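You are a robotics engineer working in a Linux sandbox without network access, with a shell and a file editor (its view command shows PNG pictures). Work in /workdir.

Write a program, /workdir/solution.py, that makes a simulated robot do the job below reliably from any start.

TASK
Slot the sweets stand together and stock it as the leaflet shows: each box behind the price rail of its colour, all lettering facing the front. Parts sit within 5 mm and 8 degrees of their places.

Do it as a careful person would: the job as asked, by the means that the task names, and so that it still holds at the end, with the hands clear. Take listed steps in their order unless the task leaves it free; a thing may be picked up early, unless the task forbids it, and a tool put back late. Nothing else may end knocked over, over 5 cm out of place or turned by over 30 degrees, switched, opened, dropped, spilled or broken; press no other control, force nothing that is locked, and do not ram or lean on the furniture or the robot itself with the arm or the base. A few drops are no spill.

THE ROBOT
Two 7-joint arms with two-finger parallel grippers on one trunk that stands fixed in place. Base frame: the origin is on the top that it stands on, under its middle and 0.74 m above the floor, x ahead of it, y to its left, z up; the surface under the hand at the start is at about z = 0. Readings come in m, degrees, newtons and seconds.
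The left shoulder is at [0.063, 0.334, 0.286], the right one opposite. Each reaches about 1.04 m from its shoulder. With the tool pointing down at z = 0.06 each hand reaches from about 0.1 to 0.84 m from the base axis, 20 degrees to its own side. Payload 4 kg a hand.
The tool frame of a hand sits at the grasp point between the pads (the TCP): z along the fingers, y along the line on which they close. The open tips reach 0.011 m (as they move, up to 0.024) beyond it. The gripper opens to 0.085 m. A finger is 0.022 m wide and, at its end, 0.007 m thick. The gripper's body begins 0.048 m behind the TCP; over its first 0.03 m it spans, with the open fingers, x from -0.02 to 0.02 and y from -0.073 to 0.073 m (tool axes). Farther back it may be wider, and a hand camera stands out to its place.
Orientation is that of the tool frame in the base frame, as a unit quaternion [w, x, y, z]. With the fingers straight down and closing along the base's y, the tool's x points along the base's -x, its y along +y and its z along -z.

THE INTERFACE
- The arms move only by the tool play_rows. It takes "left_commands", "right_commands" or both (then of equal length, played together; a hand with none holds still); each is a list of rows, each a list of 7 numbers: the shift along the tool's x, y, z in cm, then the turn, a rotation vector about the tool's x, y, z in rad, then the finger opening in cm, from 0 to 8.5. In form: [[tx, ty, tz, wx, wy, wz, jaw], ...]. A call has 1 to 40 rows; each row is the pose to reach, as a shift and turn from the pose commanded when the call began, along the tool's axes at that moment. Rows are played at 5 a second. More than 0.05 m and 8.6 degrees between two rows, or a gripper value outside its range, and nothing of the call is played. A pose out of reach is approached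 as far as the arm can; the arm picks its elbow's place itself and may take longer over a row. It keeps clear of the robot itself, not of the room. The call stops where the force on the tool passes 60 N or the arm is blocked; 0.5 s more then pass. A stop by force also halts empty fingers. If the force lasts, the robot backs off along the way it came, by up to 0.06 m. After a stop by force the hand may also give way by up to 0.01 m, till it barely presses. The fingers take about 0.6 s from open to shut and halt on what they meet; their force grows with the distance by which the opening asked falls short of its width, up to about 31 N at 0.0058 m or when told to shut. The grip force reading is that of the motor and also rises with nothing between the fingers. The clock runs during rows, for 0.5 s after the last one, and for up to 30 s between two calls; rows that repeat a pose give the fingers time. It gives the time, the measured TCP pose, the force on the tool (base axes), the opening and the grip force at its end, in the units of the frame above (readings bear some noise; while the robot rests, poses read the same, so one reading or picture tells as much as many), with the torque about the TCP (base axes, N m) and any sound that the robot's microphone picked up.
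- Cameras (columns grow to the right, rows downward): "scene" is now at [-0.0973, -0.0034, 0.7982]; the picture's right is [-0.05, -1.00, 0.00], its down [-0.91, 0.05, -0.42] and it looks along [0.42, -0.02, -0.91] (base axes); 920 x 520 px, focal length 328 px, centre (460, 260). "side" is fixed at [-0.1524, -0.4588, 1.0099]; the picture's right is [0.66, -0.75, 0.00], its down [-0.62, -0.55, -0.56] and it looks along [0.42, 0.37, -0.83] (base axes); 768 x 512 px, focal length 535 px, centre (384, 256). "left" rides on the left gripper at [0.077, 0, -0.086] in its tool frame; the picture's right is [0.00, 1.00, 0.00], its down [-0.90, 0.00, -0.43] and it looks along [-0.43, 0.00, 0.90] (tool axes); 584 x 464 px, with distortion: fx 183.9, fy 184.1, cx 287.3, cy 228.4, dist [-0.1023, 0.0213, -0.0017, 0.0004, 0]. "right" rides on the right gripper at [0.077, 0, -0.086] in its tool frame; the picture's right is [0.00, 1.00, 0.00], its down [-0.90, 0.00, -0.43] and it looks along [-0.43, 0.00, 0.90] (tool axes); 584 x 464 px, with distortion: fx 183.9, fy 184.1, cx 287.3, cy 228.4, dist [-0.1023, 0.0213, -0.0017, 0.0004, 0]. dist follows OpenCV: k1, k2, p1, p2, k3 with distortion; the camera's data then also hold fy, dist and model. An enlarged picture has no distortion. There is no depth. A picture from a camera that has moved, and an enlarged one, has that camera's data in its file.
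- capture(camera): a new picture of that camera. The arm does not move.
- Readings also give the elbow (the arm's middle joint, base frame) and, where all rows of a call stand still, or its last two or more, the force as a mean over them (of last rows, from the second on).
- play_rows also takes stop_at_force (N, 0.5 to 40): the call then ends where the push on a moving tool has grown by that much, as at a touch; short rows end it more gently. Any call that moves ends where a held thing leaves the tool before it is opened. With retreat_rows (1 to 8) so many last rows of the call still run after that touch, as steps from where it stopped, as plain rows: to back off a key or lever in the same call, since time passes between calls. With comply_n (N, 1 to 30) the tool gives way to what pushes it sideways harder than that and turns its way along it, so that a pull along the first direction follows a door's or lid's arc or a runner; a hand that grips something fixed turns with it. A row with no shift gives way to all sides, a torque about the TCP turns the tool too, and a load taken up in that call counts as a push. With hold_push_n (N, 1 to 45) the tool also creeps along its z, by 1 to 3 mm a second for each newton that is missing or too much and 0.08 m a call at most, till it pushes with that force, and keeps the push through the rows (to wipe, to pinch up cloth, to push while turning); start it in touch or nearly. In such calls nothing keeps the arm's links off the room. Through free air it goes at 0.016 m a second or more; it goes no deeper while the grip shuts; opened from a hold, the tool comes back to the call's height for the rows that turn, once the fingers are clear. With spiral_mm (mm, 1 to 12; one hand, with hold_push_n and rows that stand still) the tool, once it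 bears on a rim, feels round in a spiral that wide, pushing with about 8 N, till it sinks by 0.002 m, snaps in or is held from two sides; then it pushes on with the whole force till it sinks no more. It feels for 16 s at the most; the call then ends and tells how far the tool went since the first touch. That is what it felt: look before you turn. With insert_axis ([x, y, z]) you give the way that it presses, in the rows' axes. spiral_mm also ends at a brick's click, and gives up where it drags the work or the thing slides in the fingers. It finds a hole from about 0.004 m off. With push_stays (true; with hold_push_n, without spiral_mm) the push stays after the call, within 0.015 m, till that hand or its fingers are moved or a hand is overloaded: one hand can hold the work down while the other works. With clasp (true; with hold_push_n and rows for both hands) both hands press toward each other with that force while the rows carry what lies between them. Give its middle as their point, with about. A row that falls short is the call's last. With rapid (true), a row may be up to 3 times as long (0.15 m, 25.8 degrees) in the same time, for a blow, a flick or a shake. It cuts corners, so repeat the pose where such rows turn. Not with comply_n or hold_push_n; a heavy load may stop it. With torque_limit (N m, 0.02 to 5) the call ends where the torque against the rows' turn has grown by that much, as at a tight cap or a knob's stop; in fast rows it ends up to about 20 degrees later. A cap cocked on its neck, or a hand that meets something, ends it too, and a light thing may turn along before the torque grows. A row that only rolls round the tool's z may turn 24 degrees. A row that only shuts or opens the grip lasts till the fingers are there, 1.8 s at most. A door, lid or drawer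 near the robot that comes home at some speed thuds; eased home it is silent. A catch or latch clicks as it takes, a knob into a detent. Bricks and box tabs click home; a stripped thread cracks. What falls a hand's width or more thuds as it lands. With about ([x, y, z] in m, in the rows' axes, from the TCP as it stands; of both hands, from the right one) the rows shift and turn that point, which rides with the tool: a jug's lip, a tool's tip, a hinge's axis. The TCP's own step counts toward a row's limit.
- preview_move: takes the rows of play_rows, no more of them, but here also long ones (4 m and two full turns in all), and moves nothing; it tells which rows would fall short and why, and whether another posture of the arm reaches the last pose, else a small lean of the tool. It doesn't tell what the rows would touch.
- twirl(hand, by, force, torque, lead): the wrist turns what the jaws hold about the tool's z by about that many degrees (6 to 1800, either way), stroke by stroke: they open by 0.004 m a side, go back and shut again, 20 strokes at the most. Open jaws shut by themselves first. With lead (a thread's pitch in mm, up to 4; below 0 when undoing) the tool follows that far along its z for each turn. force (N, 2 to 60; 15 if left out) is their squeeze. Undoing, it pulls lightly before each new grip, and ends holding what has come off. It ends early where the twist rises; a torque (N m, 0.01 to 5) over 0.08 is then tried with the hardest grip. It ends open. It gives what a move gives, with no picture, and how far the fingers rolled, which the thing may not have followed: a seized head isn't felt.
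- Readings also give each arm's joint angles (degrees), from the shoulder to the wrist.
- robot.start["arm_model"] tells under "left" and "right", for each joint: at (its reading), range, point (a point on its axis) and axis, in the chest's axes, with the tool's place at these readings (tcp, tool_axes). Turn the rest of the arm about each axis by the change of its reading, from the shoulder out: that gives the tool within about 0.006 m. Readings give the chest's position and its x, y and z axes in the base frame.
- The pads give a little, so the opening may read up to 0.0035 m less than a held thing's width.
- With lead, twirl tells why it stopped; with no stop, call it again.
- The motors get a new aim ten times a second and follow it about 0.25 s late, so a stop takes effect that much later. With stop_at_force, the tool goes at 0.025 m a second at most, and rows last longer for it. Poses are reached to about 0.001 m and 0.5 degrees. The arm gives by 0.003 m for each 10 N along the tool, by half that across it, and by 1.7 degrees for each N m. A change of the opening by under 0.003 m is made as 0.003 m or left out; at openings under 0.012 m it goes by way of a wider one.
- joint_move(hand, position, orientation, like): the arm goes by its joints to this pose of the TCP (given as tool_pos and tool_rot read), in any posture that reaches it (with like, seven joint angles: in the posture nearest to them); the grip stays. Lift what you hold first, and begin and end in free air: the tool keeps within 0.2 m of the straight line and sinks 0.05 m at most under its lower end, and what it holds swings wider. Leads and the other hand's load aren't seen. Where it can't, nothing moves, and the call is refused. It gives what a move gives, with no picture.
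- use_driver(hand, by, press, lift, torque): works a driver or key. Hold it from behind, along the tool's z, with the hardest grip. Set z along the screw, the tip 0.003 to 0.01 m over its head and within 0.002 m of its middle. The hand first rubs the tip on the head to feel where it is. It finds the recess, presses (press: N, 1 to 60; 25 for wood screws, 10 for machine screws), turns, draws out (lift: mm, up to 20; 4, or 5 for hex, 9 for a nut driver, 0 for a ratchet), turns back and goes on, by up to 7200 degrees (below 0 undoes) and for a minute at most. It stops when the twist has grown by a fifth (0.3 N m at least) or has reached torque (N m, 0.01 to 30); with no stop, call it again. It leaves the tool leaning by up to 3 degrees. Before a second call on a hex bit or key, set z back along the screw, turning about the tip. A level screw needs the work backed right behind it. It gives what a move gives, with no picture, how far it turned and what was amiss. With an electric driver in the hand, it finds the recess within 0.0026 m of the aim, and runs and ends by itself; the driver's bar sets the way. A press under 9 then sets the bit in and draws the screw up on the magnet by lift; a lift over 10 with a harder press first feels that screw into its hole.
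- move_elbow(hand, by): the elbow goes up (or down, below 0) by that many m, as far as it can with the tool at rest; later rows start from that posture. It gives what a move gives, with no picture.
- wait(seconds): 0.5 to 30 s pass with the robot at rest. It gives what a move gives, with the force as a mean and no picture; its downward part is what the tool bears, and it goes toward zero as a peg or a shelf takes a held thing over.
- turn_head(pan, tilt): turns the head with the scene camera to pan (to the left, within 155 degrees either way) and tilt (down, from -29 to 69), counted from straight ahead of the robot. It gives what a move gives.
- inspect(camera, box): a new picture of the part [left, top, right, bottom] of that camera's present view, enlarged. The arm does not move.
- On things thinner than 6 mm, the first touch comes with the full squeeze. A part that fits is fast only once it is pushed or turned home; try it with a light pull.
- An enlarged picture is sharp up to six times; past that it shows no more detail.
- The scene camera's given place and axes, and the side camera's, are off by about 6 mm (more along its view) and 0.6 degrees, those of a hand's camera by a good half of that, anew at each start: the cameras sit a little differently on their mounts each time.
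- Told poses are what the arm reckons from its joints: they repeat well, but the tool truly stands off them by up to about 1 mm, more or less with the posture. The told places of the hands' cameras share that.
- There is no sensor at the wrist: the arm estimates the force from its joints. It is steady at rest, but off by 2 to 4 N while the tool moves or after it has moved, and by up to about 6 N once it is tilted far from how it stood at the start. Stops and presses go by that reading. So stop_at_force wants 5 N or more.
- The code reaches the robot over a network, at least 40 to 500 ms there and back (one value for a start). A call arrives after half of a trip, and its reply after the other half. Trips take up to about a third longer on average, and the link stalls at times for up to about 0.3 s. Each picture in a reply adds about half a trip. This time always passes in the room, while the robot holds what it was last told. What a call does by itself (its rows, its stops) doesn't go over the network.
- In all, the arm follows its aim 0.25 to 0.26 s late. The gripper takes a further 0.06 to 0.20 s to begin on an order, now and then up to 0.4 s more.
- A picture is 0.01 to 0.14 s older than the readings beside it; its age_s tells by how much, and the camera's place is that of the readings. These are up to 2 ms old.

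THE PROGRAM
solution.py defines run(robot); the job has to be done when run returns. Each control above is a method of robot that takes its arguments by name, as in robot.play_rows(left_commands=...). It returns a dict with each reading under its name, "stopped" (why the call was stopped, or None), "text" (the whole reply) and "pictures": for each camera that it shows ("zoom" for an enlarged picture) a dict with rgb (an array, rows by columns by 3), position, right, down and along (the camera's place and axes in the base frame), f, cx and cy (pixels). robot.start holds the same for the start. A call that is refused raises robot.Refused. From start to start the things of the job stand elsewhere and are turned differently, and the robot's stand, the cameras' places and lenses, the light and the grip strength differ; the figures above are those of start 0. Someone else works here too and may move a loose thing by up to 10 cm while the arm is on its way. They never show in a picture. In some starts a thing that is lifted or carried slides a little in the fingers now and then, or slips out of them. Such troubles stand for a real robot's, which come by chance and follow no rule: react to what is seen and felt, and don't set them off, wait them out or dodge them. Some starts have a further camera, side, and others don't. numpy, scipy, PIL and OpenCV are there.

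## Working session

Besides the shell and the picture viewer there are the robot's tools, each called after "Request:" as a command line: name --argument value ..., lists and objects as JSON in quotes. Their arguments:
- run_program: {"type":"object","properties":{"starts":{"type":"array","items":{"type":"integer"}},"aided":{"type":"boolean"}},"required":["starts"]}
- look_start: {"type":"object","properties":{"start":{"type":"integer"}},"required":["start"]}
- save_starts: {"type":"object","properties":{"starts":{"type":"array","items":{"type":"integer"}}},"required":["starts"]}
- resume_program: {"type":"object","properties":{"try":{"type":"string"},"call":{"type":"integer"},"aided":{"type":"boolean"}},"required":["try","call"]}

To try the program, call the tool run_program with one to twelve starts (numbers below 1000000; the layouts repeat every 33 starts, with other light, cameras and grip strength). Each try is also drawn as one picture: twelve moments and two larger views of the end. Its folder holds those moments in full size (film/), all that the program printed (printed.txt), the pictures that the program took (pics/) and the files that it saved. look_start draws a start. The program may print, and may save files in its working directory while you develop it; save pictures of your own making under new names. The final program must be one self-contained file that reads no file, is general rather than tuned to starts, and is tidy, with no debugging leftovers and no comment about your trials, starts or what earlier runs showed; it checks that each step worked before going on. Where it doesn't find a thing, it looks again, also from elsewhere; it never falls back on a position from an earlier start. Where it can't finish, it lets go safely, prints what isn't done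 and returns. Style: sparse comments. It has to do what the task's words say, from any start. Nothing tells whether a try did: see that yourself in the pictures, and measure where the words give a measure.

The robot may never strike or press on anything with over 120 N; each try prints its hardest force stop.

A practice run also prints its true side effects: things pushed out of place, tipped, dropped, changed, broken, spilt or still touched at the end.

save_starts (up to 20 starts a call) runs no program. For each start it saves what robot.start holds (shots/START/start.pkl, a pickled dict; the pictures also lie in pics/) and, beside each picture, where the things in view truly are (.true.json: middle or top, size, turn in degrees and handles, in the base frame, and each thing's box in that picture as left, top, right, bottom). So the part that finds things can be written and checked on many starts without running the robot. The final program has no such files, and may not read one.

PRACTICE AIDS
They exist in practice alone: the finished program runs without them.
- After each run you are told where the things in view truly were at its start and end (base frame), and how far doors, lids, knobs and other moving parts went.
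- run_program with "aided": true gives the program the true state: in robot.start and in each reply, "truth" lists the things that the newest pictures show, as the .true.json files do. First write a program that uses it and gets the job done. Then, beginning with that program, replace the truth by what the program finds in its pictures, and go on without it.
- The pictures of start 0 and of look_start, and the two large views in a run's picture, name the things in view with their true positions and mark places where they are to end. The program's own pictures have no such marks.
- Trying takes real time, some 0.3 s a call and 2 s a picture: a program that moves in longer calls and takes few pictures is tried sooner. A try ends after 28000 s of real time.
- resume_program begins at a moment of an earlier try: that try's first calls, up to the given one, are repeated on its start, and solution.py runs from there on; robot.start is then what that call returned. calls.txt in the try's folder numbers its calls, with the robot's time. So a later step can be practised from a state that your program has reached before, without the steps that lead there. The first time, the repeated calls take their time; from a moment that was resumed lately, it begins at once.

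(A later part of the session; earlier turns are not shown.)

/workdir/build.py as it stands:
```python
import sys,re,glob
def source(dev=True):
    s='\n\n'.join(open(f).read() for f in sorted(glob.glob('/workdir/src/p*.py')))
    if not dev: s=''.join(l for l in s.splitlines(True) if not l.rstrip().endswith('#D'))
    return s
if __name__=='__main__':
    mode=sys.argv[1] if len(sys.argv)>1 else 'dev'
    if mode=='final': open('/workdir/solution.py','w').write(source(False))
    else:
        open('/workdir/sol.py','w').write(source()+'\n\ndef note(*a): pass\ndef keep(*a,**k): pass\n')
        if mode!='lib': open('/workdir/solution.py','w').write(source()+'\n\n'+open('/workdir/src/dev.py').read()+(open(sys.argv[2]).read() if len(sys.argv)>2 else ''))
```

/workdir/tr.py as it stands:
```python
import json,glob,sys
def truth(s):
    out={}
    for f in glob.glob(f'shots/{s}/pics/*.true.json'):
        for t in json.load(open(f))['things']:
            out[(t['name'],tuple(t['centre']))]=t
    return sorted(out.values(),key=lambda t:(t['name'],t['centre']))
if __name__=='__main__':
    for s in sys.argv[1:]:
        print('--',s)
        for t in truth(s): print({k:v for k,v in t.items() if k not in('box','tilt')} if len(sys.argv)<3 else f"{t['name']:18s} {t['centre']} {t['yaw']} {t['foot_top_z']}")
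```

```bash
cd /workdir && cat a.txt b.txt | head -40; python3 build.py dev && python3 build.py lib && wc -l solution.py; cat fake.py
```

```text
  SIM 36 slide tan side 1
  SIM 93 BASE MOVED [ 437. -165.    0.    0.    0.    7.]
sim 510 s, real 50 s, cpu 51
RESULT ['2', 'slide:1', 'base:4'] seated 18 of 18 picks 18 calls 357
  SIM 23 MOVED red box [ 223. -187.   28.]
sim 237 s, real 15 s, cpu 15
RESULT ['1', 'from:9', 'move:2'] seated 18 of 18 picks 9 calls 162
1896 solution.py
"""Offline stand-in for the robot (no dynamics): python3 fake.py start [event ...]
events: drop:N[:lie] slide:N move:N base:N  (N = number of the pick), upto:K (seats), from:K (first K seats already filled), seed:S"""
import sys,os,pickle,shutil,itertools,time
import numpy as np,cv2
sys.path.insert(0,'/workdir')
import replay
from tr import truth
from numpy.linalg import inv,norm
from scipy.spatial.transform import Rotation
COL={'yellow':(200,160,40),'red':(150,35,30),'green':(30,115,55),'blue':(40,70,160),'tan':(165,125,85),'white':(190,188,180),
     'dark':(30,25,15),'wood':(95,62,35),'black':(35,35,35),'table':(100,102,106),'pocket':(150,148,142),'ink':(215,210,200)}
NAMES={'stepped side':('side','tan'),'white shelf':('shelf','white'),'gum box':('box','blue'),'mint box':('box','green'),'toffee box':('box','red'),
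 'blue price rail':('rail','blue'),'green price rail':('rail','green'),'red price rail':('rail','red')}
def looks(m,kind,c):
    if kind=='base':
        return [((-112,112,-120,120,0,10),c),((-102.7,102.7,-103,103,10,10.1),'dark'),((-110,-100,-85,85,22,22.05),'red')]+[((*s,10,22),c) for s in
          [(-112,112,-93.4,93.4),(-112,112,102.6,120),(-112,112,-120,-102.6),(-112,-102.7,-103,103),(102.7,112,-103,103)]]
    if kind=='shelf':
        out=[((-28,28,a,b,0,4),c) for a,b in((-93.25,93.25),(102.75,110),(-110,-102.75))]
        xs=(-28,-24,-19,-11.15,-8.7,8.7,21.15,28)
        for x0,x1 in zip(xs,xs[1:]):
            x=(x0+x1)/2; cuts=[]
            if -24<x<-19: cuts=[(-85.7,85.7,4.1,'dark')]
            if -11.15<x<21.15: cuts=[(y-21.15,y+21.15,6,'pocket') for y in(-62,0,62)]
            if abs(x)<8.7: cuts=[(-102.75,-93.25,0,None)]+cuts+[(93.25,102.75,0,None)]
            y=-110
            for a,b,h,k in cuts:
                out.append(((x0,x1,y,a,0,12),c)); y=b
                if k: out.append(((x0,x1,a,b,1,h),k))
            out.append(((x0,x1,y,110,0,12),c))
        return out
    S=m.SHAPES[kind].solid; out=[(tuple(np.c_[cc-h,cc+h].ravel()),c) for cc,h in zip(S.c,S.h)]
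    if kind=='header': out.append(((-2.55,-2.5,-85,85,17,57),'red'))
    if kind=='rail': out+=[((-2.05,-2,y,y+5,12,22),'ink') for y in range(-45,45,9)]
    if kind=='box':
        out=[((-14.7,14.7,-19.7,19.7,.3,55.7),c)]
        for s in(-1,1):
            x=sorted((s*14.7,s*14.75))
            out+=[((*x,*r),'ink') for r in((-7,7,11,15),(-7,7,23,27),(-9,-5,13,25),(5,9,13,25),(-15,15,33,36),(-13,13,44,47))]
    return out
FACES=[(0,1,3,2),(4,6,7,5),(0,4,5,1),(2,3,7,6),(0,2,6,4),(1,5,7,3)]
LIGHT=np.array([-.35,.2,.9])
def render(m,items,spheres,T,f,cx,cy,W,H,rng):
    k=2; f*=k; cx=(cx+.5)*k-.5; cy=(cy+.5)*k-.5; img=np.zeros((H*k,W*k,3),np.uint8)+110; zb=np.zeros((H*k,W*k),np.float32); Ti=inv(T)
    for solid,cols in items:
        C=m.apply(Ti,solid.corners()).reshape(-1,8,3)
        for b,c,R,col in zip(C,solid.c,solid.R,cols):
            if b[:,2].max()<8: continue
            for fi,fc in enumerate(FACES):
                nw=R[:,fi//2]*(1 if fi%2 else -1); n=Ti[:3,:3]@nw; P=b[list(fc)]; d=n@P[0]
                if d>-1e-3: continue
                if P[:,2].min()<8:
                    Q=[]
                    for p,q in zip(P,np.roll(P,-1,0)):
                        if p[2]>=8: Q.append(p)
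                        if (p[2]>=8)!=(q[2]>=8): Q.append(p+(q-p)*(8-p[2])/(q[2]-p[2]))
                    if len(Q)<3: continue
                    P=np.array(Q)
                uv=P[:,:2]/P[:,2:]*f+(cx,cy)
                x0,y0=np.maximum(np.ceil(uv.min(0)),0).astype(int); x1,y1=np.minimum(np.floor(uv.max(0))+1,(W*k,H*k)).astype(int)
                if x1<=x0 or y1<=y0: continue
                u=np.arange(x0,x1,dtype=np.float32)[None]; v=np.arange(y0,y1,dtype=np.float32)[:,None]
                w=np.float32(n[0]/f/d)*(u-np.float32(cx))+(np.float32(n[1]/f/d)*(v-np.float32(cy))+np.float32(n[2]/d))
                ok=w>zb[y0:y1,x0:x1]; e=np.roll(uv,-1,0)-uv; sg=np.sign((uv[:,0]*e[:,1]-uv[:,1]*e[:,0]).sum())
                for p,q in zip(np.float32(uv),np.float32(e*sg)): ok&=q[0]*(v-p[1])>=q[1]*(u-p[0])
                zb[y0:y1,x0:x1][ok]=w[ok]; img[y0:y1,x0:x1][ok]=np.array(COL[col])*(.62+.38*max(nw@LIGHT,-.3))
    for s,col in spheres:
        c=m.apply(Ti,s[:3]); r=s[3]*.85
        if c[2]<r+10 or norm(c[:2])>1.6*c[2]: continue
        x,y=c[:2]/c[2]*f+(cx,cy); r=r*f/c[2]; x0,y0=max(0,int(x-r)),max(0,int(y-r)); x1,y1=min(W*k,int(x+r)),min(H*k,int(y+r))
        if x1<=x0 or y1<=y0: continue
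        v,u=np.ogrid[y0:y1,x0:x1]; ok=((u-x)**2+(v-y)**2<r*r)&(1/c[2]>zb[y0:y1,x0:x1]); zb[y0:y1,x0:x1][ok]=1/c[2]; img[y0:y1,x0:x1][ok]=col
    img=cv2.GaussianBlur(cv2.resize(img,(W,H),interpolation=cv2.INTER_AREA),(0,0),.7)
    return np.uint8(np.clip(img+1.5*rng.standard_normal(img.shape,dtype=np.float32),0,255))
LIES={'up':(0,0,0),'front':(0,90,0),'back':(0,-90,0),'left':(90,0,0),'right':(-90,0,0),'down':(180,0,0)}
KLIES={'box':list(LIES),'rail':['front','back'],'header':['front','back'],'side':['left','right'],'shelf':['up','down','down','front']}
class Fake:
    class Refused(Exception): pass
    def __init__(s,m,start,events):
        s.m=m; s.ev=[e.split(':') for e in events]; opt={e[0]:int(e[1]) for e in s.ev}; s.opt=opt
        s.rng=np.random.default_rng(start+1000*opt.get('seed',0)); s.t=0; s.picks=0; s.pending=[]; s.said=set(); s.calls=0
        s.st=st=pickle.load(open(f'/workdir/shots/{start}/start.pkl','rb'))
        b=pickle.load(open('/workdir/bases.pkl','rb'))[start]
        s.base=m.Part('base','yellow',m.flat(*b[:2,3],0,0)); s.parts=[]
        os.chdir('/workdir'); tt=truth(start)
        for t in tt:
            k,c=NAMES[t['name']]; T=m.flat(*(1000*np.array(t['centre'])),t['yaw']+(0 if k=='side' else 90))
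            if k=='shelf' and t['tilt']>2: T=T@m.turn(m.Y,t['tilt'])
            s.parts.append(m.Part(k,c,T@m.shift(*-m.SHAPES[k].centre)))
        g=[p for p in s.parts if (p.kind,p.colour)==('rail','green')][0]
        s.rack=m.flat(*m.apply(g.T,(44,0,0))[:2],0,m.heading(g.T)); s.parts.append(m.Part('header','yellow',s.rack@m.shift(z=6)))
        x,y=s.base.T[:2,3]
        s.fixed=m.Solid.of((x+140,x+290,y-480,y-265,0,130))
        for kind,c,n in m.KIT:
            while sum((p.kind,p.colour)==(kind,c) for p in s.parts)<n:
                p=m.Part(kind,c,np.eye(4)); s.parts.append(p); s.scatter(p,(x-180,y),'up',12)
        s.seats=m.leaflet(s.base)
        for seat in s.seats: seat.part=m.Part(seat.kind,seat.colour,seat.goal())
        for seat in s.seats[:opt.get('from',0)]: [p for p in s.parts if (p.kind,p.colour)==(seat.kind,seat.colour) and not p.seat][0].seat=seat
        for p in s.parts:
            if p.seat: p.T=p.seat.part.T
        s.arms={n:m.Arm(st,n) for n in m.HANDS}
        s.mount={n:inv(a.T)@m.told_pose(st['pictures'][n]) for n,a in s.arms.items()}
        for a in s.arms.values(): a.T=a.aim=a.kin.forward(a.q)[0][0]; a.err=m.twist(s.rng.normal(size=6)*(.4,.4,.3,0,0,0))
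        s.off={n:m.twist(s.rng.normal(size=6)*np.array((2,2,4,.2,.2,.2))*(1.5 if n=='scene' else 1)) for n in('scene',*m.HANDS)}
        s.head=m.pose((-98.4,0,797.2),Rotation.from_matrix(np.array([[0,-1,0],[-.9144,0,-.4048],[.4048,0,-.9144]]).T).as_matrix())
        s.start=dict(st,**s.reply()); s.start['pictures']={n:dict(st['pictures'][n],**s.axes(s.told(n))) for n in s.off}
        for p in s.start['pictures'].values(): p['rgb']=np.zeros_like(p['rgb'])+110
    def say(s,*a):
        k=' '.join(str(x) for x in a if not isinstance(x,float))
        if k not in s.said: s.said.add(k); s.m.note('SIM',*a); print('  SIM',s.calls,*[round(x,1) if isinstance(x,float) else x for x in a],flush=True)
    def others(s,*wo):
        m=s.m; return m.Solid.join([p.solid() for p in [s.base]+s.parts if p not in wo]+[s.fixed,m.MAST_PLATE,m.Solid.of((-155,101,-126,126,0,5.5)).at(s.rack)])
    def scatter(s,p,xy,lie,clear=1):
        m=s.m; O=m.Solid.join([s.others(p),m.Solid.of((-60,60,-60,60,0,99),(0,120,270,390,0,99),(0,120,-390,-270,0,99))])
        for i in range(3000):
            T=m.flat(*(xy+s.rng.normal(size=2)*(15+i/6)),0,s.rng.uniform(0,360))@m.twist((0,0,0,*LIES[lie]))@m.shift(*-p.shape.centre)
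            p.T=m.shift(z=-p.shape.solid.at(T).corners()[:,2].min())@T
            if p.solid().gap(O)>clear and 60<p.centre()[0]<s.base.T[0,3]+60: return
    def axes(s,T): return dict(position=T[:3,3]/1000,right=T[:3,0],down=T[:3,1],along=T[:3,2])
    def told(s,n): return s.head if n=='scene' else s.arms[n].T@s.mount[n]
    def reply(s,stopped=None,dt=0):
        s.t+=dt; s.calls+=1; r={'stopped':stopped,'text':'','t':s.t,'pictures':{}}
        for n,a in s.arms.items():
            x,y,z,w=Rotation.from_matrix(a.T[:3,:3]).as_quat()
            r.update({f'{n}_tool_pos':a.T[:3,3]/1000,f'{n}_tool_rot':[w,x,y,z],f'{n}_joint angles':a.q.copy(),f'{n}_grip_width':a.width/1000,f'{n}_ft_force':[0,0,0]})
        return r
    def true(s,a): return a.err@a.T
    def put(s,a,q):
        m=s.m; a.q=q; a.T=a.kin.forward(q)[0][0]; T=s.true(a); mate=[b for b in s.arms.values() if b is not a][0]
        if a.held:
            a.held.T=T@a.grip; a.way+=norm(T[:3,3]-a.last); a.last=T[:3,3]
            for e in list(s.pending):
                if e[0] in('drop','slide') and a.way>e[-1]:
                    s.pending.remove(e); p=a.held
                    if e[0]=='slide':
                        d=T[:3,:3].T@-m.Z*(1,0,1); a.grip=m.pose(d*(6 if p.kind in('rail','shelf') else 14))@a.grip; s.say('slide',p,s.picks)
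                    else:
                        a.held=None; a.width=a.jaw; lie=e[2] if len(e)>3 else s.rng.choice(KLIES[p.kind]); s.scatter(p,p.centre()[:2],lie); s.say('DROP',p,lie,p.centre().round())
        hand=m.hand_solid(a.width).at(T); S=a.kin.spheres(q)[0]
        near=[p for p in [s.base]+s.parts if norm(p.centre()-T[:3,3])<400 and p is not a.held]
        for p in near:
            g=min(hand.gap(p.solid(),2.),p.solid().gap_to_spheres(S[10:])+4)
            if g<-.8: s.say('HIT hand',a.name,p,s.picks,float(g))
            if a.held and a.held.solid().gap(p.solid(),2.)<(-16.5 if p.seat or p is s.base else -1): s.say('HIT held',a.held,p,s.picks)
        g=min(hand.gap(m.Solid.join([s.fixed,m.MAST_PLATE,m.hand_solid(mate.width).at(s.true(mate))])),hand.corners()[:,2].min()+1,hand.gap_to_spheres(np.vstack([m.MAST,mate.kin.spheres(mate.q)[0]]))+3,m.sphere_gaps(S[10:],np.vstack([m.MAST,mate.kin.spheres(mate.q)[0]])).min()+5)
        if g<0: s.say('HIT room',a.name,s.picks,float(g))
    def jaw(s,a,w):
        m=s.m; T=s.true(a); mate=[b for b in s.arms.values() if b is not a][0]; before=a.jaw; a.jaw=w
        if a.held and w>a.width+.5:
            p,a.held=a.held,None; a.width=w
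            if mate.held is p: mate.grip=inv(s.true(mate))@p.T; return
            for seat in s.seats:
                if (seat.kind,seat.colour)==(p.kind,p.colour):
                    e=m.untwist(inv(seat.nearest(p.T))@p.T)
                    if norm(e[:3])<25:
                        if abs(e[:2]).max()<2 and -4<e[2]<seat.depth-1 and abs(e[[3,5]]).max()<2.5 and abs(e[4])<6: p.T=seat.nearest(p.T); p.seat=seat; return
                        s.say('MISPLACED',seat.name,e.round(1))
            R=p.T[:3,:3]; i=abs(R[2]).argmax(); low=p.solid().corners()[:,2].min()
            if abs(R[2,i])>.97 and -4<low<16:
                up=R[:,i]*np.sign(R[2,i]); c=p.centre(); p.T=m.pose(c)@m.twist((0,0,0,*np.degrees(np.cross(up,m.Z))))@m.pose(-c)@p.T
                if low<5: p.T=m.shift(z=-p.solid().corners()[:,2].min())@p.T
            else: s.scatter(p,p.centre()[:2],s.rng.choice(KLIES[p.kind])); s.say('FELL',p,s.picks,float(low))
        elif not a.held:
            if w<a.width:
                tip=m.tip_reach(w); G=np.stack(np.meshgrid(np.linspace(-10,10,5),np.arange(-a.width/2,a.width/2,.1),tip-np.r_[3.5,5,7,10,15,22,30]),-1).reshape(-1,3)
                for p in s.parts:
                    if norm(p.centre()-T[:3,3])>200: continue
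                    I=G[p.solid().distance(m.apply(T,G)).min(0)<=0]
                    if len(I)>3 and np.ptp(I[:,1])>w:
                        if mate.held is not p:
                            R=p.T[:3,:3]; i=abs(T[:3,1]@R).argmax(); ax=R[:,i]*np.sign(T[:3,1]@R[:,i]); c=m.apply(T,I.mean(0))
                            p.T=m.pose(c)@m.twist((0,0,0,*np.degrees(np.cross(ax,T[:3,1]))))@m.pose(-c)@p.T
                            I=G[p.solid().distance(m.apply(T,G)).min(0)<=0]
                            p.T=m.pose(-T[:3,1]*(I[:,1].max()+I[:,1].min())/2)@p.T
                        a.width=np.ptp(I[:,1]); a.held=p; p.seat=None; a.grip=inv(T)@p.T; a.way=0; a.last=T[:3,3]; s.picks+=1
                        s.pending=[e+[s.rng.uniform(30,330)] for e in s.ev if int(e[1])==s.picks and e[0] in('drop','slide')]
                        return
            a.width=w
    def meddle(s,a):
        m=s.m
        for e in list(s.ev):
            if e[0]=='move' and int(e[1])==s.picks+1 and a.T[2,3]<190 and not a.held and a.jaw<80:
                p=min(s.parts,key=lambda p:norm(p.centre()-a.T[:3,3]+(0,0,80)))
                if not p.seat: s.ev.remove(e); s.scatter(p,p.centre()[:2]+m.unit(s.rng.normal(size=2))*70,'up',8); s.say('MOVED',p,p.centre().round())
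            if e[0]=='base' and int(e[1])==s.picks and a.held:
                s.ev.remove(e); D=s.base.T@m.flat(*s.rng.uniform(0,1,2)*(30,-20)+(10,0),0,s.rng.uniform(-10,10))@inv(s.base.T)
                for p in [s.base]+[p for p in s.parts if p.seat]+[x.part for x in s.seats]: p.T=D@p.T
                s.say('BASE MOVED',m.untwist(s.base.T).round())
    def targets(s,k):
        for n,a in s.arms.items():
            if k.get(n+'_commands'): return a,[(a.aim@s.m.twist(np.r_[np.array(r[:3])*10,np.degrees(r[3:6])]),r[6]*10) for r in k[n+'_commands']]
    def play_rows(s,**k):
        a,rows=s.targets(k); last=a.aim
        assert len(rows)<=40
        for T,w in rows:
            v=s.m.untwist(inv(last)@T); last=T
            if norm(v[:3])>50 or norm(v[3:])>(24 if norm(v[:5])<.01 else 8.6) or not 0<=w<=85: raise s.Refused('row too long %s'%v)
        for T,w in rows:
            q,ok=a.kin.solve(T,a.q)
            if not ok[0] or (q[0]<a.kin.limit[:,0]).any() or (q[0]>a.kin.limit[:,1]).any(): s.say('out of reach',s.picks); a.aim=a.T; return s.reply('short',1)
            a.aim=T; s.put(a,q[0]); s.jaw(a,w); s.meddle(a)
        return s.reply(None,.5+.2*len(rows))
    def preview_move(s,**k):
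        a,rows=s.targets(k); q=a.q
        for T,w in rows:
            q,ok=a.kin.solve(T,q)
            if not ok[0]: return {f'{a.name} hand would fall short':True}
        return {}
    def joint_move(s,hand,position,orientation,like):
        a=s.arms[hand]; goal=np.array(like); d=abs(goal-a.q).max()
        for q in np.linspace(a.q,goal,int(d/4)+2)[1:]: s.put(a,q); s.meddle(a)
        a.aim=a.T; return s.reply(None,1+d/25)
    def wait(s,seconds): return s.reply(None,seconds)
    def turn_head(s,pan,tilt): return s.reply(None,1)
    def capture(s,camera):
        r=s.reply(); r['pictures']={camera:dict(s.start['pictures'][camera],**s.axes(s.told(camera)))}; return r
    def inspect(s,camera,box):
        m=s.m; L=s.st['pictures'][camera]; H,W=L['rgb'].shape[:2]; l,t,r,b=box
        assert 0<=l<r<=W and 0<=t<b<=H,box
        P=np.array([(l,t),(r,t),(l,b),(r,b)],float); K=np.array([[L['f'],0,L['cx']],[0,L['f'],L['cy']],[0,0,1]])
        xy=cv2.undistortPoints(P[:,None],K,np.array(L.get('dist',np.zeros(5)),float))[:,0]
        lo,hi=xy.min(0),xy.max(0); f=min(W/(hi-lo)[0],H/(hi-lo)[1]); cx,cy=np.array((W,H))/2-f*(lo+hi)/2
        items=[]
        def add(spec,T): items.append((m.Solid.of(*[x[0] for x in spec]).at(T),[x[1] for x in spec]))
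        add([((-300,1500,-1500,1500,-20,0),'table')],np.eye(4)); items.append((s.fixed,['white'])); items.append((m.MAST_PLATE.grown(-3),['black']))
        add([((a+4,a+40,-126,126,0,16),'wood') for a in(-176,-132,-88,-44,0,44)]+[((-155,101,-126,126,0,5.5),'dark')],s.rack)
        for p in [s.base]+s.parts: add(looks(m,p.kind,p.colour),p.T)
        spheres=[(x,60) for x in m.MAST[:-4]]
        for a in s.arms.values():
            h=m.hand_solid(a.width).grown(-.5).at(s.true(a)); h=m.Solid(*(np.delete(x,[4,5,6] if a.name==camera else [],0) for x in(h.c,h.R,h.h))); items.append((h,['black']*len(h.c))); spheres+=[(x,170) for x in a.kin.spheres(a.q)[0]]
        T=s.told(camera); true=(T if camera=='scene' else s.arms[camera].err@T)@s.off[camera]
        out=s.reply(None,.3); out['pictures']={'zoom':dict(s.axes(T),f=f,cx=cx,cy=cy,rgb=render(m,items,spheres,true,f,cx,cy,W,H,s.rng))}
        return out
if __name__=='__main__':
    start=int(sys.argv[1]); d='/workdir/out/'+'_'.join(sys.argv[1:]).replace(':','')
    shutil.rmtree(d,ignore_errors=True); os.makedirs(d); os.chdir(d); m=replay.module(); R=Fake(m,start,sys.argv[2:]); os.chdir(d)
    k0,k1=R.opt.get('from',0),R.opt.get('upto',18)
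    if k0 or k1<18:
        take,survey=m.Job.take_stock,m.Job.survey
        def quick(job):
            job.base=m.Part('base','yellow',R.base.T.copy()); job.seats=m.leaflet(job.base); job.rack=R.rack; job.body.face_table()
            for n,c in job.body.cameras.items(): c.offset=R.off[n]
            for p in R.parts:
                q=m.Part(p.kind,p.colour,p.T.copy()); job.parts.append(q)
                if p.seat: q.seat=job.seats[R.seats.index(p.seat)]; q.seat.part=q
            job.fence(); job.seats=job.seats[:k1]
            for a in job.body.arms: job.rest(a)
        m.Job.survey=quick
    m.run(R)
    print('RESULT',sys.argv[1:],'seated %d of %d'%(sum(p.seat is not None for p in R.parts),k1),'picks',R.picks,'calls',R.calls)
```

Request:
run_program --starts '[33,35,36,37,38,39,40,41,42,44,46,48]'

```text
start 33: the program ran to its end; ended at 654 s after 405 calls; force stops 0; side effects: none; picture: runs/011_start33/film.png
truly, at the start (base frame, m): stepped side middle [0.318, -0.362, 0.106], turned -91.0 degrees; stepped side middle [0.362, -0.363, 0.106], turned -91.0 degrees; white shelf middle [0.218, 0.293, 0.018], turned -77.0 degrees; red price rail middle [0.186, -0.361, 0.023], turned -91.0 degrees; toffee box middle [0.196, -0.012, 0.028], turned -63.0 degrees; toffee box middle [0.111, -0.183, 0.028], turned 90.0 degrees; toffee box middle [0.093, 0.033, 0.028], turned -108.0 degrees; white shelf middle [0.305, 0.283, 0.018], turned 96.0 degrees; green price rail middle [0.23, -0.361, 0.023], turned -91.0 degrees; mint box middle [0.201, -0.134, 0.028], turned -83.0 degrees; mint box middle [0.197, 0.131, 0.028], turned -85.0 degrees; mint box middle [0.099, -0.104, 0.028], turned -110.0 degrees; white shelf middle [0.393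, 0.333, 0.018], turned -77.0 degrees; blue price rail middle [0.142, -0.361, 0.023], turned -91.0 degrees; gum box middle [0.198, 0.056, 0.028], turned -89.0 degrees; gum box middle [0.108, -0.028, 0.028], turned -94.0 degrees
truly, at the end (base frame, m): stepped side middle [0.367, -0.138, 0.11], turned 0.0 degrees; stepped side middle [0.368, 0.058, 0.11], turned 0.0 degrees; white shelf middle [0.295, -0.039, 0.046], turned -90.0 degrees; red price rail middle [0.274, -0.04, 0.057], turned -90.0 degrees; toffee box middle [0.301, -0.04, 0.074], turned -90.0 degrees; toffee box middle [0.3, 0.022, 0.074], turned 90.0 degrees; toffee box middle [0.3, -0.102, 0.074], turned -90.0 degrees; white shelf middle [0.355, -0.04, 0.082], turned -90.0 degrees; green price rail middle [0.334, -0.04, 0.093], turned -90.0 degrees; mint box middle [0.36, -0.039, 0.11], turned -90.0 degrees; mint box middle [0.36, 0.022, 0.11], turned -89.0 degrees; mint box middle [0.36, -0.102, 0.11], turned -90.0 degrees; white shelf middle [0.415, -0.04, 0.118], turned -90.0 degrees; blue price rail middle [0.394, -0.04, 0.129], turned -90.0 degrees; gum box middle [0.42, 0.022, 0.146], turned 90.0 degrees; gum box middle [0.421, -0.04, 0.146], turned 90.0 degrees
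sim 654 s, real 1535 s, cpu 44

start 35: the program ran to its end; ended at 396 s after 209 calls; force stops 0; side effects: none; picture: runs/011_start35/film.png
truly, at the start (base frame, m): stepped side middle [0.395, -0.47, 0.106], turned -69.0 degrees; stepped side middle [0.436, -0.454, 0.106], turned -69.0 degrees; white shelf middle [0.127, 0.172, 0.009], turned 16.0 degrees; red price rail middle [0.272, -0.516, 0.023], turned -69.0 degrees; toffee box middle [0.26, -0.104, 0.028], turned -93.0 degrees; toffee box middle [0.161, -0.277, 0.028], turned -59.0 degrees; toffee box middle [0.115, -0.066, 0.028], turned -124.0 degrees; white shelf middle [0.329, 0.181, 0.018], turned -102.0 degrees; green price rail middle [0.313, -0.501, 0.023], turned -69.0 degrees; mint box middle [0.272, -0.285, 0.028], turned -90.0 degrees; mint box middle [0.205, 0.024, 0.028], turned 112.0 degrees; mint box middle [0.221, -0.266, 0.028], turned -101.0 degrees; white shelf middle [0.467, 0.134, 0.013], turned -83.0 degrees; blue price rail middle [0.23, -0.532, 0.023], turned -69.0 degrees; gum box middle [0.271, 0.024, 0.028], turned -83.0 degrees; gum box middle [0.177, -0.176, 0.028], turned -101.0 degrees
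truly, at the end (base frame, m): stepped side middle [0.417, -0.238, 0.11], turned 0.0 degrees; stepped side middle [0.417, -0.042, 0.11], turned 0.0 degrees; white shelf middle [0.406, -0.14, 0.082], turned -90.0 degrees; red price rail middle [0.267, -0.517, 0.023], turned -70.0 degrees; toffee box middle [0.26, -0.104, 0.028], turned -93.0 degrees; toffee box middle [0.161, -0.277, 0.028], turned -59.0 degrees; toffee box middle [0.115, -0.066, 0.028], turned -124.0 degrees; white shelf middle [0.345, -0.139, 0.046], turned -90.0 degrees; green price rail middle [0.385, -0.14, 0.093], turned -90.0 degrees; mint box middle [0.272, -0.285, 0.028], turned -90.0 degrees; mint box middle [0.205, 0.024, 0.028], turned 112.0 degrees; mint box middle [0.221, -0.266, 0.028], turned -101.0 degrees; white shelf middle [0.466, -0.14, 0.118], turned -90.0 degrees; blue price rail middle [0.443, -0.139, 0.129], turned -90.0 degrees; gum box middle [0.271, 0.024, 0.028], turned -83.0 degrees; gum box middle [0.177, -0.176, 0.028], turned -101.0 degrees
f.review(self.overview(*spot) if spot else self.scene_views()):
                                                         ~~~~~~~~~~~~~~~~^^
  File "solution.py", line 1417, in scene_views
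    self.rest(arm)
    ~~~~~~~~~^^^^^
  File "solution.py", line 1269, in rest
    self.go(arm, arm.rest(lean))
    ~~~~~~~^^^^^^^^^^^^^^^^^^^^^
  File "solution.py", line 1257, in go
    body.swing(arm, postures[0])
    ~~~~~~~~~~^^^^^^^^^^^^^^^^^^
  File "solution.py", line 838, in swing
    raise Setback(f'the {arm.name} arm was stopped on its way')
<run_path>.Setback: the right arm was stopped on its way

sim 396 s, real 994 s, cpu 31

start 36: the program ran to its end; ended at 708 s after 421 calls; force stops 0; side effects: none; picture: runs/011_start36/film.png
truly, at the start (base frame, m): stepped side middle [0.408, -0.561, 0.106], turned -68.0 degrees; stepped side middle [0.449, -0.545, 0.106], turned -68.0 degrees; white shelf middle [0.177, 0.052, 0.013], turned -64.0 degrees; red price rail middle [0.285, -0.61, 0.023], turned -68.0 degrees; toffee box middle [0.26, -0.204, 0.028], turned -93.0 degrees; toffee box middle [0.181, -0.383, 0.028], turned -82.0 degrees; toffee box middle [0.121, -0.155, 0.028], turned -109.0 degrees; white shelf middle [0.321, 0.043, 0.018], turned -84.0 degrees; green price rail middle [0.326, -0.593, 0.023], turned -68.0 degrees; mint box middle [0.266, -0.368, 0.028], turned -102.0 degrees; mint box middle [0.177, -0.099, 0.028], turned -96.0 degrees; mint box middle [0.172, -0.289, 0.028], turned -109.0 degrees; white shelf middle [0.416, 0.087, 0.018], turned -67.0 degrees; blue price rail middle [0.244, -0.626, 0.023], turned -68.0 degrees; gum box middle [0.249, -0.138, 0.028], turned -82.0 degrees; gum box middle [0.18, -0.18, 0.028], turned 166.0 degrees
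truly, at the end (base frame, m): stepped side middle [0.417, -0.338, 0.11], turned 0.0 degrees; stepped side middle [0.417, -0.142, 0.11], turned 0.0 degrees; white shelf middle [0.466, -0.24, 0.118], turned -90.0 degrees; red price rail middle [0.323, -0.24, 0.057], turned -90.0 degrees; toffee box middle [0.35, -0.179, 0.074], turned -91.0 degrees; toffee box middle [0.348, -0.302, 0.074], turned 90.0 degrees; toffee box middle [0.349, -0.24, 0.074], turned -90.0 degrees; white shelf middle [0.405, -0.24, 0.082], turned -90.0 degrees; green price rail middle [0.383, -0.24, 0.093], turned -91.0 degrees; mint box middle [0.41, -0.24, 0.11], turned -90.0 degrees; mint box middle [0.41, -0.179, 0.11], turned -90.0 degrees; mint box middle [0.409, -0.303, 0.11], turned 90.0 degrees; white shelf middle [0.344, -0.24, 0.046], turned -90.0 degrees; blue price rail middle [0.443, -0.24, 0.129], turned -90.0 degrees; gum box middle [0.471, -0.179, 0.146], turned -90.0 degrees; gum box middle [0.47, -0.302, 0.146], turned -90.0 degrees
sim 708 s, real 1602 s, cpu 45

start 37: the program ran to its end; ended at 635 s after 380 calls; force stops 0; side effects: none; picture: runs/011_start37/film.png
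truly, at the start (base frame, m): stepped side middle [0.422, -0.174, 0.106], turned -79.0 degrees; stepped side middle [0.465, -0.166, 0.106], turned -79.0 degrees; white shelf middle [0.149, 0.502, 0.009], turned -177.0 degrees; red price rail middle [0.292, -0.198, 0.023], turned -79.0 degrees; toffee box middle [0.267, 0.188, 0.028], turned -98.0 degrees; toffee box middle [0.16, 0.005, 0.028], turned -81.0 degrees; toffee box middle [0.234, 0.333, 0.028], turned 82.0 degrees; white shelf middle [0.334, 0.495, 0.018], turned -91.0 degrees; green price rail middle [0.335, -0.19, 0.023], turned -79.0 degrees; mint box middle [0.266, 0.039, 0.028], turned -98.0 degrees; mint box middle [0.179, 0.242, 0.028], turned -79.0 degrees; mint box middle [0.186, 0.091, 0.028], turned -52.0 degrees; white shelf middle [0.445, 0.458, 0.018], turned -110.0 degrees; blue price rail middle [0.249, -0.206, 0.023], turned -79.0 degrees; gum box middle [0.284, 0.336, 0.028], turned -96.0 degrees; gum box middle [0.161, 0.168, 0.028], turned -89.0 degrees
truly, at the end (base frame, m): stepped side middle [0.417, 0.062, 0.11], turned 0.0 degrees; stepped side middle [0.417, 0.258, 0.11], turned 0.0 degrees; white shelf middle [0.465, 0.16, 0.118], turned -90.0 degrees; red price rail middle [0.324, 0.16, 0.057], turned -90.0 degrees; toffee box middle [0.351, 0.222, 0.074], turned -90.0 degrees; toffee box middle [0.35, 0.161, 0.074], turned -90.0 degrees; toffee box middle [0.35, 0.099, 0.074], turned 90.0 degrees; white shelf middle [0.405, 0.16, 0.082], turned -90.0 degrees; green price rail middle [0.384, 0.16, 0.093], turned -90.0 degrees; mint box middle [0.41, 0.16, 0.11], turned -90.0 degrees; mint box middle [0.41, 0.099, 0.11], turned 90.0 degrees; mint box middle [0.41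, 0.222, 0.11], turned -90.0 degrees; white shelf middle [0.346, 0.16, 0.046], turned -90.0 degrees; blue price rail middle [0.443, 0.16, 0.129], turned -90.0 degrees; gum box middle [0.47, 0.098, 0.146], turned -90.0 degrees; gum box middle [0.471, 0.222, 0.146], turned -90.0 degrees
sim 635 s, real 1480 s, cpu 40

start 38: the program ran to its end; ended at 663 s after 397 calls; force stops 0; side effects: none; picture: runs/011_start38/film.png
truly, at the start (base frame, m): stepped side middle [0.319, -0.581, 0.106], turned -99.0 degrees; stepped side middle [0.362, -0.588, 0.106], turned -99.0 degrees; white shelf middle [0.131, 0.144, 0.016], turned 77.0 degrees; red price rail middle [0.189, -0.561, 0.023], turned -99.0 degrees; toffee box middle [0.247, -0.199, 0.028], turned -96.0 degrees; toffee box middle [0.196, -0.389, 0.028], turned -98.0 degrees; toffee box middle [0.113, -0.181, 0.028], turned -61.0 degrees; white shelf middle [0.231, 0.053, 0.018], turned -89.0 degrees; green price rail middle [0.232, -0.568, 0.023], turned -99.0 degrees; mint box middle [0.257, -0.383, 0.028], turned -96.0 degrees; mint box middle [0.311, -0.062, 0.028], turned -104.0 degrees; mint box middle [0.2, -0.305, 0.028], turned -73.0 degrees; white shelf middle [0.442, 0.048, 0.006], turned 87.0 degrees; blue price rail middle [0.145, -0.554, 0.023], turned -99.0 degrees; gum box middle [0.207, -0.127, 0.028], turned -88.0 degrees; gum box middle [0.17, -0.213, 0.028], turned -93.0 degrees
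truly, at the end (base frame, m): stepped side middle [0.418, -0.338, 0.11], turned 0.0 degrees; stepped side middle [0.418, -0.142, 0.11], turned 0.0 degrees; white shelf middle [0.406, -0.24, 0.082], turned -90.0 degrees; red price rail middle [0.325, -0.24, 0.057], turned -90.0 degrees; toffee box middle [0.35, -0.179, 0.074], turned -90.0 degrees; toffee box middle [0.352, -0.303, 0.074], turned 90.0 degrees; toffee box middle [0.351, -0.241, 0.074], turned -90.0 degrees; white shelf middle [0.346, -0.241, 0.046], turned -90.0 degrees; green price rail middle [0.385, -0.24, 0.093], turned -90.0 degrees; mint box middle [0.41, -0.303, 0.11], turned -90.0 degrees; mint box middle [0.41, -0.178, 0.11], turned -90.0 degrees; mint box middle [0.411, -0.24, 0.11], turned 90.0 degrees; white shelf middle [0.466, -0.24, 0.118], turned -90.0 degrees; blue price rail middle [0.444, -0.241, 0.129], turned -90.0 degrees; gum box middle [0.471, -0.241, 0.146], turned -90.0 degrees; gum box middle [0.471, -0.178, 0.146], turned -90.0 degrees
sim 663 s, real 1575 s, cpu 45

start 39: the program ran to its end; ended at 683 s after 396 calls; force stops 0; side effects: none; picture: runs/011_start39/film.png
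truly, at the start (base frame, m): stepped side middle [0.349, -0.577, 0.106], turned -108.0 degrees; stepped side middle [0.39, -0.59, 0.106], turned -108.0 degrees; white shelf middle [0.119, 0.141, 0.009], turned -177.0 degrees; red price rail middle [0.223, -0.537, 0.023], turned -108.0 degrees; toffee box middle [0.198, -0.154, 0.028], turned -114.0 degrees; toffee box middle [0.153, -0.323, 0.028], turned -70.0 degrees; toffee box middle [0.128, 0.006, 0.028], turned -80.0 degrees; white shelf middle [0.306, 0.148, 0.018], turned -77.0 degrees; green price rail middle [0.265, -0.55, 0.023], turned -108.0 degrees; mint box middle [0.243, -0.359, 0.028], turned -75.0 degrees; mint box middle [0.105, -0.1, 0.028], turned -99.0 degrees; mint box middle [0.094, -0.181, 0.028], turned -91.0 degrees; white shelf middle [0.412, 0.155, 0.018], turned -89.0 degrees; blue price rail middle [0.181, -0.523, 0.023], turned -108.0 degrees; gum box middle [0.169, -0.079, 0.028], turned -85.0 degrees; gum box middle [0.16, -0.231, 0.028], turned -101.0 degrees
truly, at the end (base frame, m): stepped side middle [0.368, -0.288, 0.11], turned 0.0 degrees; stepped side middle [0.368, -0.092, 0.11], turned 0.0 degrees; white shelf middle [0.416, -0.19, 0.118], turned -90.0 degrees; red price rail middle [0.274, -0.189, 0.057], turned -90.0 degrees; toffee box middle [0.302, -0.128, 0.074], turned -90.0 degrees; toffee box middle [0.3, -0.252, 0.074], turned 90.0 degrees; toffee box middle [0.301, -0.19, 0.074], turned -90.0 degrees; white shelf middle [0.356, -0.19, 0.082], turned -90.0 degrees; green price rail middle [0.334, -0.189, 0.093], turned -90.0 degrees; mint box middle [0.361, -0.252, 0.11], turned -90.0 degrees; mint box middle [0.36, -0.19, 0.11], turned -90.0 degrees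; mint box middle [0.361, -0.128, 0.11], turned -90.0 degrees; white shelf middle [0.296, -0.189, 0.046], turned -90.0 degrees; blue price rail middle [0.393, -0.191, 0.129], turned -90.0 degrees; gum box middle [0.421, -0.128, 0.146], turned -90.0 degrees; gum box middle [0.421, -0.253, 0.146], turned 90.0 degrees
sim 682 s, real 1570 s, cpu 43

start 40: the program ran to its end; ended at 763 s after 381 calls; force stops 0; side effects: none; picture: runs/011_start40/film.png
truly, at the start (base frame, m): stepped side middle [0.456, -0.251, 0.106], turned -94.0 degrees; stepped side middle [0.5, -0.253, 0.106], turned -94.0 degrees; white shelf middle [0.218, 0.369, 0.018], turned -70.0 degrees; red price rail middle [0.324, -0.243, 0.023], turned -94.0 degrees; toffee box middle [0.251, 0.08, 0.028], turned -4.0 degrees; toffee box middle [0.178, -0.157, 0.028], turned -46.0 degrees; toffee box middle [0.167, 0.21, 0.028], turned -68.0 degrees; white shelf middle [0.336, 0.445, 0.017], turned 93.0 degrees; green price rail middle [0.368, -0.245, 0.023], turned -94.0 degrees; mint box middle [0.242, -0.067, 0.028], turned -1.0 degrees; mint box middle [0.197, 0.125, 0.028], turned -101.0 degrees; mint box middle [0.192, -0.009, 0.028], turned -78.0 degrees; white shelf middle [0.441, 0.335, 0.018], turned -76.0 degrees; blue price rail middle [0.28, -0.24, 0.023], turned -94.0 degrees; gum box middle [0.264, 0.187, 0.028], turned -71.0 degrees; gum box middle [0.142, 0.08, 0.028], turned -81.0 degrees
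truly, at the end (base frame, m): stepped side middle [0.417, -0.038, 0.11], turned 0.0 degrees; stepped side middle [0.418, 0.158, 0.11], turned 0.0 degrees; white shelf middle [0.345, 0.06, 0.046], turned -90.0 degrees; red price rail middle [0.324, 0.06, 0.057], turned -90.0 degrees; toffee box middle [0.35, 0.06, 0.074], turned 90.0 degrees; toffee box middle [0.35, -0.003, 0.074], turned -90.0 degrees; toffee box middle [0.35, 0.122, 0.074], turned -90.0 degrees; white shelf middle [0.465, 0.06, 0.118], turned -90.0 degrees; green price rail middle [0.384, 0.06, 0.093], turned -90.0 degrees; mint box middle [0.41, -0.001, 0.11], turned 90.0 degrees; mint box middle [0.41, 0.122, 0.11], turned -90.0 degrees; mint box middle [0.411, 0.06, 0.11], turned -90.0 degrees; white shelf middle [0.405, 0.06, 0.082], turned -90.0 degrees; blue price rail middle [0.443, 0.06, 0.129], turned -90.0 degrees; gum box middle [0.47, 0.06, 0.146], turned -90.0 degrees; gum box middle [0.47, -0.002, 0.146], turned -90.0 degrees
sim 763 s, real 1695 s, cpu 39

start 41: the program ran to its end; ended at 695 s after 407 calls; force stops 0; side effects: none; picture: runs/011_start41/film.png
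truly, at the start (base frame, m): stepped side middle [0.443, -0.504, 0.106], turned -95.0 degrees; stepped side middle [0.487, -0.507, 0.106], turned -95.0 degrees; white shelf middle [0.139, 0.202, 0.012], turned -169.0 degrees; red price rail middle [0.312, -0.493, 0.023], turned -95.0 degrees; toffee box middle [0.248, -0.095, 0.028], turned -99.0 degrees; toffee box middle [0.142, -0.266, 0.028], turned -89.0 degrees; toffee box middle [0.2, 0.043, 0.028], turned -75.0 degrees; white shelf middle [0.322, 0.182, 0.018], turned -90.0 degrees; green price rail middle [0.356, -0.497, 0.023], turned -95.0 degrees; mint box middle [0.333, -0.316, 0.028], turned -102.0 degrees; mint box middle [0.159, -0.034, 0.028], turned -69.0 degrees; mint box middle [0.243, -0.263, 0.028], turned -61.0 degrees; white shelf middle [0.415, 0.239, 0.018], turned 97.0 degrees; blue price rail middle [0.268, -0.489, 0.023], turned -95.0 degrees; gum box middle [0.252, -0.031, 0.028], turned -99.0 degrees; gum box middle [0.153, -0.142, 0.028], turned -65.0 degrees
truly, at the end (base frame, m): stepped side middle [0.418, -0.238, 0.11], turned 0.0 degrees; stepped side middle [0.418, -0.042, 0.11], turned 0.0 degrees; white shelf middle [0.406, -0.139, 0.082], turned -90.0 degrees; red price rail middle [0.324, -0.14, 0.057], turned -90.0 degrees; toffee box middle [0.35, -0.14, 0.074], turned -90.0 degrees; toffee box middle [0.351, -0.203, 0.074], turned 90.0 degrees; toffee box middle [0.35, -0.078, 0.074], turned -90.0 degrees; white shelf middle [0.345, -0.141, 0.046], turned -90.0 degrees; green price rail middle [0.385, -0.139, 0.093], turned -90.0 degrees; mint box middle [0.411, -0.201, 0.11], turned -90.0 degrees; mint box middle [0.412, -0.139, 0.11], turned -90.0 degrees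; mint box middle [0.411, -0.078, 0.11], turned -90.0 degrees; white shelf middle [0.466, -0.139, 0.118], turned -90.0 degrees; blue price rail middle [0.443, -0.139, 0.129], turned -90.0 degrees; gum box middle [0.47, -0.078, 0.146], turned -90.0 degrees; gum box middle [0.471, -0.201, 0.146], turned -90.0 degrees
sim 695 s, real 1619 s, cpu 42

start 42: the program ran to its end; ended at 910 s after 383 calls; force stops 0; side effects: none; picture: runs/011_start42/film.png
truly, at the start (base frame, m): stepped side middle [0.405, -0.16, 0.106], turned -88.0 degrees; stepped side middle [0.449, -0.159, 0.106], turned -88.0 degrees; white shelf middle [0.079, 0.494, 0.009], turned 168.0 degrees; red price rail middle [0.273, -0.164, 0.023], turned -88.0 degrees; toffee box middle [0.258, 0.198, 0.028], turned -7.0 degrees; toffee box middle [0.115, 0.107, 0.028], turned -55.0 degrees; toffee box middle [0.107, 0.214, 0.028], turned -102.0 degrees; white shelf middle [0.272, 0.465, 0.018], turned -98.0 degrees; green price rail middle [0.317, -0.162, 0.023], turned -88.0 degrees; mint box middle [0.254, 0.043, 0.028], turned -152.0 degrees; mint box middle [0.173, 0.24, 0.028], turned -90.0 degrees; mint box middle [0.185, 0.005, 0.028], turned -74.0 degrees; white shelf middle [0.361, 0.452, 0.018], turned -98.0 degrees; blue price rail middle [0.229, -0.165, 0.023], turned -88.0 degrees; gum box middle [0.233, 0.297, 0.028], turned -43.0 degrees; gum box middle [0.173, 0.143, 0.028], turned -96.0 degrees
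truly, at the end (base frame, m): stepped side middle [0.418, 0.062, 0.11], turned 0.0 degrees; stepped side middle [0.417, 0.258, 0.11], turned 0.0 degrees; white shelf middle [0.064, 0.416, 0.013], turned 159.0 degrees; red price rail middle [0.273, -0.164, 0.023], turned -88.0 degrees; toffee box middle [0.258, 0.198, 0.028], turned -7.0 degrees; toffee box middle [0.115, 0.107, 0.028], turned -55.0 degrees; toffee box middle [0.107, 0.214, 0.028], turned -102.0 degrees; white shelf middle [0.406, 0.159, 0.082], turned -90.0 degrees; green price rail middle [0.317, -0.162, 0.023], turned -88.0 degrees; mint box middle [0.254, 0.043, 0.028], turned -152.0 degrees; mint box middle [0.173, 0.24, 0.028], turned -90.0 degrees; mint box middle [0.185, 0.005, 0.028], turned -74.0 degrees; white shelf middle [0.346, 0.159, 0.046], turned -90.0 degrees; blue price rail middle [0.229, -0.165, 0.023], turned -88.0 degrees; gum box middle [0.233, 0.297, 0.028], turned -43.0 degrees; gum box middle [0.173, 0.143, 0.028], turned -96.0 degrees
Traceback (most recent call last):
  File "solution.py", line 1893, in run
    try: _run(_Rec(robot))
         ~~~~^^^^^^^^^^^^^
  File "solution.py", line 1851, in run
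    job.fill(seat)
    ~~~~~~~~^^^^^^
  File "solution.py", line 1843, in fill
    raise Setback(f'the {seat.name} is not in its place')
<run_path>.Setback: the top shelf is not in its place

sim 910 s, real 1777 s, cpu 192

start 44: the program ran to its end; ended at 619 s after 393 calls; force stops 0; side effects: none; picture: runs/011_start44/film.png
truly, at the start (base frame, m): stepped side middle [0.368, -0.31, 0.106], turned -103.0 degrees; stepped side middle [0.41, -0.32, 0.106], turned -103.0 degrees; white shelf middle [0.208, 0.359, 0.018], turned -63.0 degrees; red price rail middle [0.239, -0.28, 0.023], turned -103.0 degrees; toffee box middle [0.253, 0.094, 0.028], turned 88.0 degrees; toffee box middle [0.105, 0.043, 0.028], turned -102.0 degrees; toffee box middle [0.11, 0.103, 0.028], turned -169.0 degrees; white shelf middle [0.331, 0.322, 0.018], turned -89.0 degrees; green price rail middle [0.282, -0.29, 0.023], turned -103.0 degrees; mint box middle [0.234, -0.088, 0.028], turned -109.0 degrees; mint box middle [0.198, 0.147, 0.028], turned -87.0 degrees; mint box middle [0.182, -0.032, 0.028], turned -94.0 degrees; white shelf middle [0.421, 0.324, 0.018], turned -89.0 degrees; blue price rail middle [0.196, -0.27, 0.023], turned -103.0 degrees; gum box middle [0.25, 0.151, 0.028], turned -93.0 degrees; gum box middle [0.193, 0.04, 0.028], turned -98.0 degrees
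truly, at the end (base frame, m): stepped side middle [0.417, -0.038, 0.11], turned 0.0 degrees; stepped side middle [0.418, 0.158, 0.11], turned 0.0 degrees; white shelf middle [0.466, 0.06, 0.118], turned -90.0 degrees; red price rail middle [0.324, 0.06, 0.057], turned -90.0 degrees; toffee box middle [0.351, 0.122, 0.074], turned 89.0 degrees; toffee box middle [0.351, -0.002, 0.074], turned -90.0 degrees; toffee box middle [0.35, 0.06, 0.074], turned -90.0 degrees; white shelf middle [0.346, 0.06, 0.046], turned -90.0 degrees; green price rail middle [0.384, 0.061, 0.093], turned -90.0 degrees; mint box middle [0.41, 0.059, 0.11], turned -90.0 degrees; mint box middle [0.411, 0.122, 0.11], turned -90.0 degrees; mint box middle [0.41, -0.002, 0.11], turned -91.0 degrees; white shelf middle [0.405, 0.06, 0.082], turned -90.0 degrees; blue price rail middle [0.443, 0.06, 0.129], turned -90.0 degrees; gum box middle [0.471, -0.002, 0.146], turned -90.0 degrees; gum box middle [0.471, 0.059, 0.146], turned -90.0 degrees
sim 619 s, real 1500 s, cpu 42

start 46: the program ran to its end; ended at 646 s after 391 calls; force stops 0; side effects: none; picture: runs/011_start46/film.png
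truly, at the start (base frame, m): stepped side middle [0.384, -0.363, 0.106], turned -87.0 degrees; stepped side middle [0.428, -0.36, 0.106], turned -87.0 degrees; white shelf middle [0.113, 0.19, 0.014], turned 156.0 degrees; red price rail middle [0.252, -0.37, 0.023], turned -87.0 degrees; toffee box middle [0.206, -0.056, 0.028], turned -95.0 degrees; toffee box middle [0.133, -0.254, 0.028], turned -111.0 degrees; toffee box middle [0.107, 0.068, 0.028], turned -82.0 degrees; white shelf middle [0.291, 0.25, 0.018], turned 85.0 degrees; green price rail middle [0.296, -0.367, 0.023], turned -87.0 degrees; mint box middle [0.194, -0.193, 0.028], turned -92.0 degrees; mint box middle [0.273, 0.102, 0.028], turned -94.0 degrees; mint box middle [0.135, -0.171, 0.028], turned -109.0 degrees; white shelf middle [0.448, 0.225, 0.006], turned -88.0 degrees; blue price rail middle [0.208, -0.372, 0.023], turned -87.0 degrees; gum box middle [0.148, -0.017, 0.028], turned -78.0 degrees; gum box middle [0.142, -0.081, 0.028], turned -111.0 degrees
truly, at the end (base frame, m): stepped side middle [0.368, -0.188, 0.11], turned 0.0 degrees; stepped side middle [0.368, 0.008, 0.11], turned 0.0 degrees; white shelf middle [0.356, -0.089, 0.082], turned -90.0 degrees; red price rail middle [0.275, -0.089, 0.057], turned -90.0 degrees; toffee box middle [0.302, -0.088, 0.074], turned -90.0 degrees; toffee box middle [0.301, -0.151, 0.074], turned 90.0 degrees; toffee box middle [0.301, -0.027, 0.074], turned -89.0 degrees; white shelf middle [0.296, -0.089, 0.046], turned -90.0 degrees; green price rail middle [0.335, -0.09, 0.093], turned -90.0 degrees; mint box middle [0.362, -0.028, 0.11], turned -90.0 degrees; mint box middle [0.362, -0.152, 0.11], turned -90.0 degrees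; mint box middle [0.361, -0.09, 0.11], turned -90.0 degrees; white shelf middle [0.416, -0.09, 0.118], turned -90.0 degrees; blue price rail middle [0.394, -0.09, 0.129], turned -90.0 degrees; gum box middle [0.422, -0.028, 0.146], turned -90.0 degrees; gum box middle [0.422, -0.09, 0.146], turned -90.0 degrees
sim 646 s, real 1577 s, cpu 41

start 48: the program ran to its end; ended at 639 s after 405 calls; force stops 0; side effects: none; picture: runs/011_start48/film.png
truly, at the start (base frame, m): stepped side middle [0.431, -0.302, 0.106], turned -100.0 degrees; stepped side middle [0.474, -0.309, 0.106], turned -100.0 degrees; white shelf middle [0.195, 0.394, 0.018], turned 112.0 degrees; red price rail middle [0.301, -0.278, 0.023], turned -100.0 degrees; toffee box middle [0.263, 0.086, 0.028], turned -103.0 degrees; toffee box middle [0.202, -0.086, 0.028], turned -82.0 degrees; toffee box middle [0.187, 0.223, 0.028], turned -79.0 degrees; white shelf middle [0.274, 0.39, 0.018], turned -68.0 degrees; green price rail middle [0.344, -0.286, 0.023], turned -100.0 degrees; mint box middle [0.252, -0.093, 0.028], turned -85.0 degrees; mint box middle [0.137, 0.146, 0.028], turned -38.0 degrees; mint box middle [0.136, -0.008, 0.028], turned 45.0 degrees; white shelf middle [0.357, 0.424, 0.018], turned -68.0 degrees; blue price rail middle [0.258, -0.271, 0.023], turned -100.0 degrees; gum box middle [0.219, 0.156, 0.028], turned -155.0 degrees; gum box middle [0.195, 0.065, 0.028], turned -76.0 degrees
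truly, at the end (base frame, m): stepped side middle [0.418, -0.038, 0.11], turned 0.0 degrees; stepped side middle [0.418, 0.158, 0.11], turned 0.0 degrees; white shelf middle [0.405, 0.059, 0.082], turned -90.0 degrees; red price rail middle [0.325, 0.059, 0.057], turned -90.0 degrees; toffee box middle [0.351, 0.059, 0.074], turned -90.0 degrees; toffee box middle [0.351, 0.121, 0.074], turned -90.0 degrees; toffee box middle [0.35, -0.003, 0.074], turned -89.0 degrees; white shelf middle [0.465, 0.06, 0.118], turned -90.0 degrees; green price rail middle [0.384, 0.059, 0.093], turned -90.0 degrees; mint box middle [0.41, 0.06, 0.11], turned -90.0 degrees; mint box middle [0.411, 0.121, 0.11], turned -89.0 degrees; mint box middle [0.411, -0.003, 0.11], turned 90.0 degrees; white shelf middle [0.346, 0.059, 0.046], turned -90.0 degrees; blue price rail middle [0.443, 0.06, 0.129], turned -90.0 degrees; gum box middle [0.471, -0.003, 0.146], turned -89.0 degrees; gum box middle [0.471, 0.06, 0.146], turned -90.0 degrees
sim 639 s, real 1515 s, cpu 48
```

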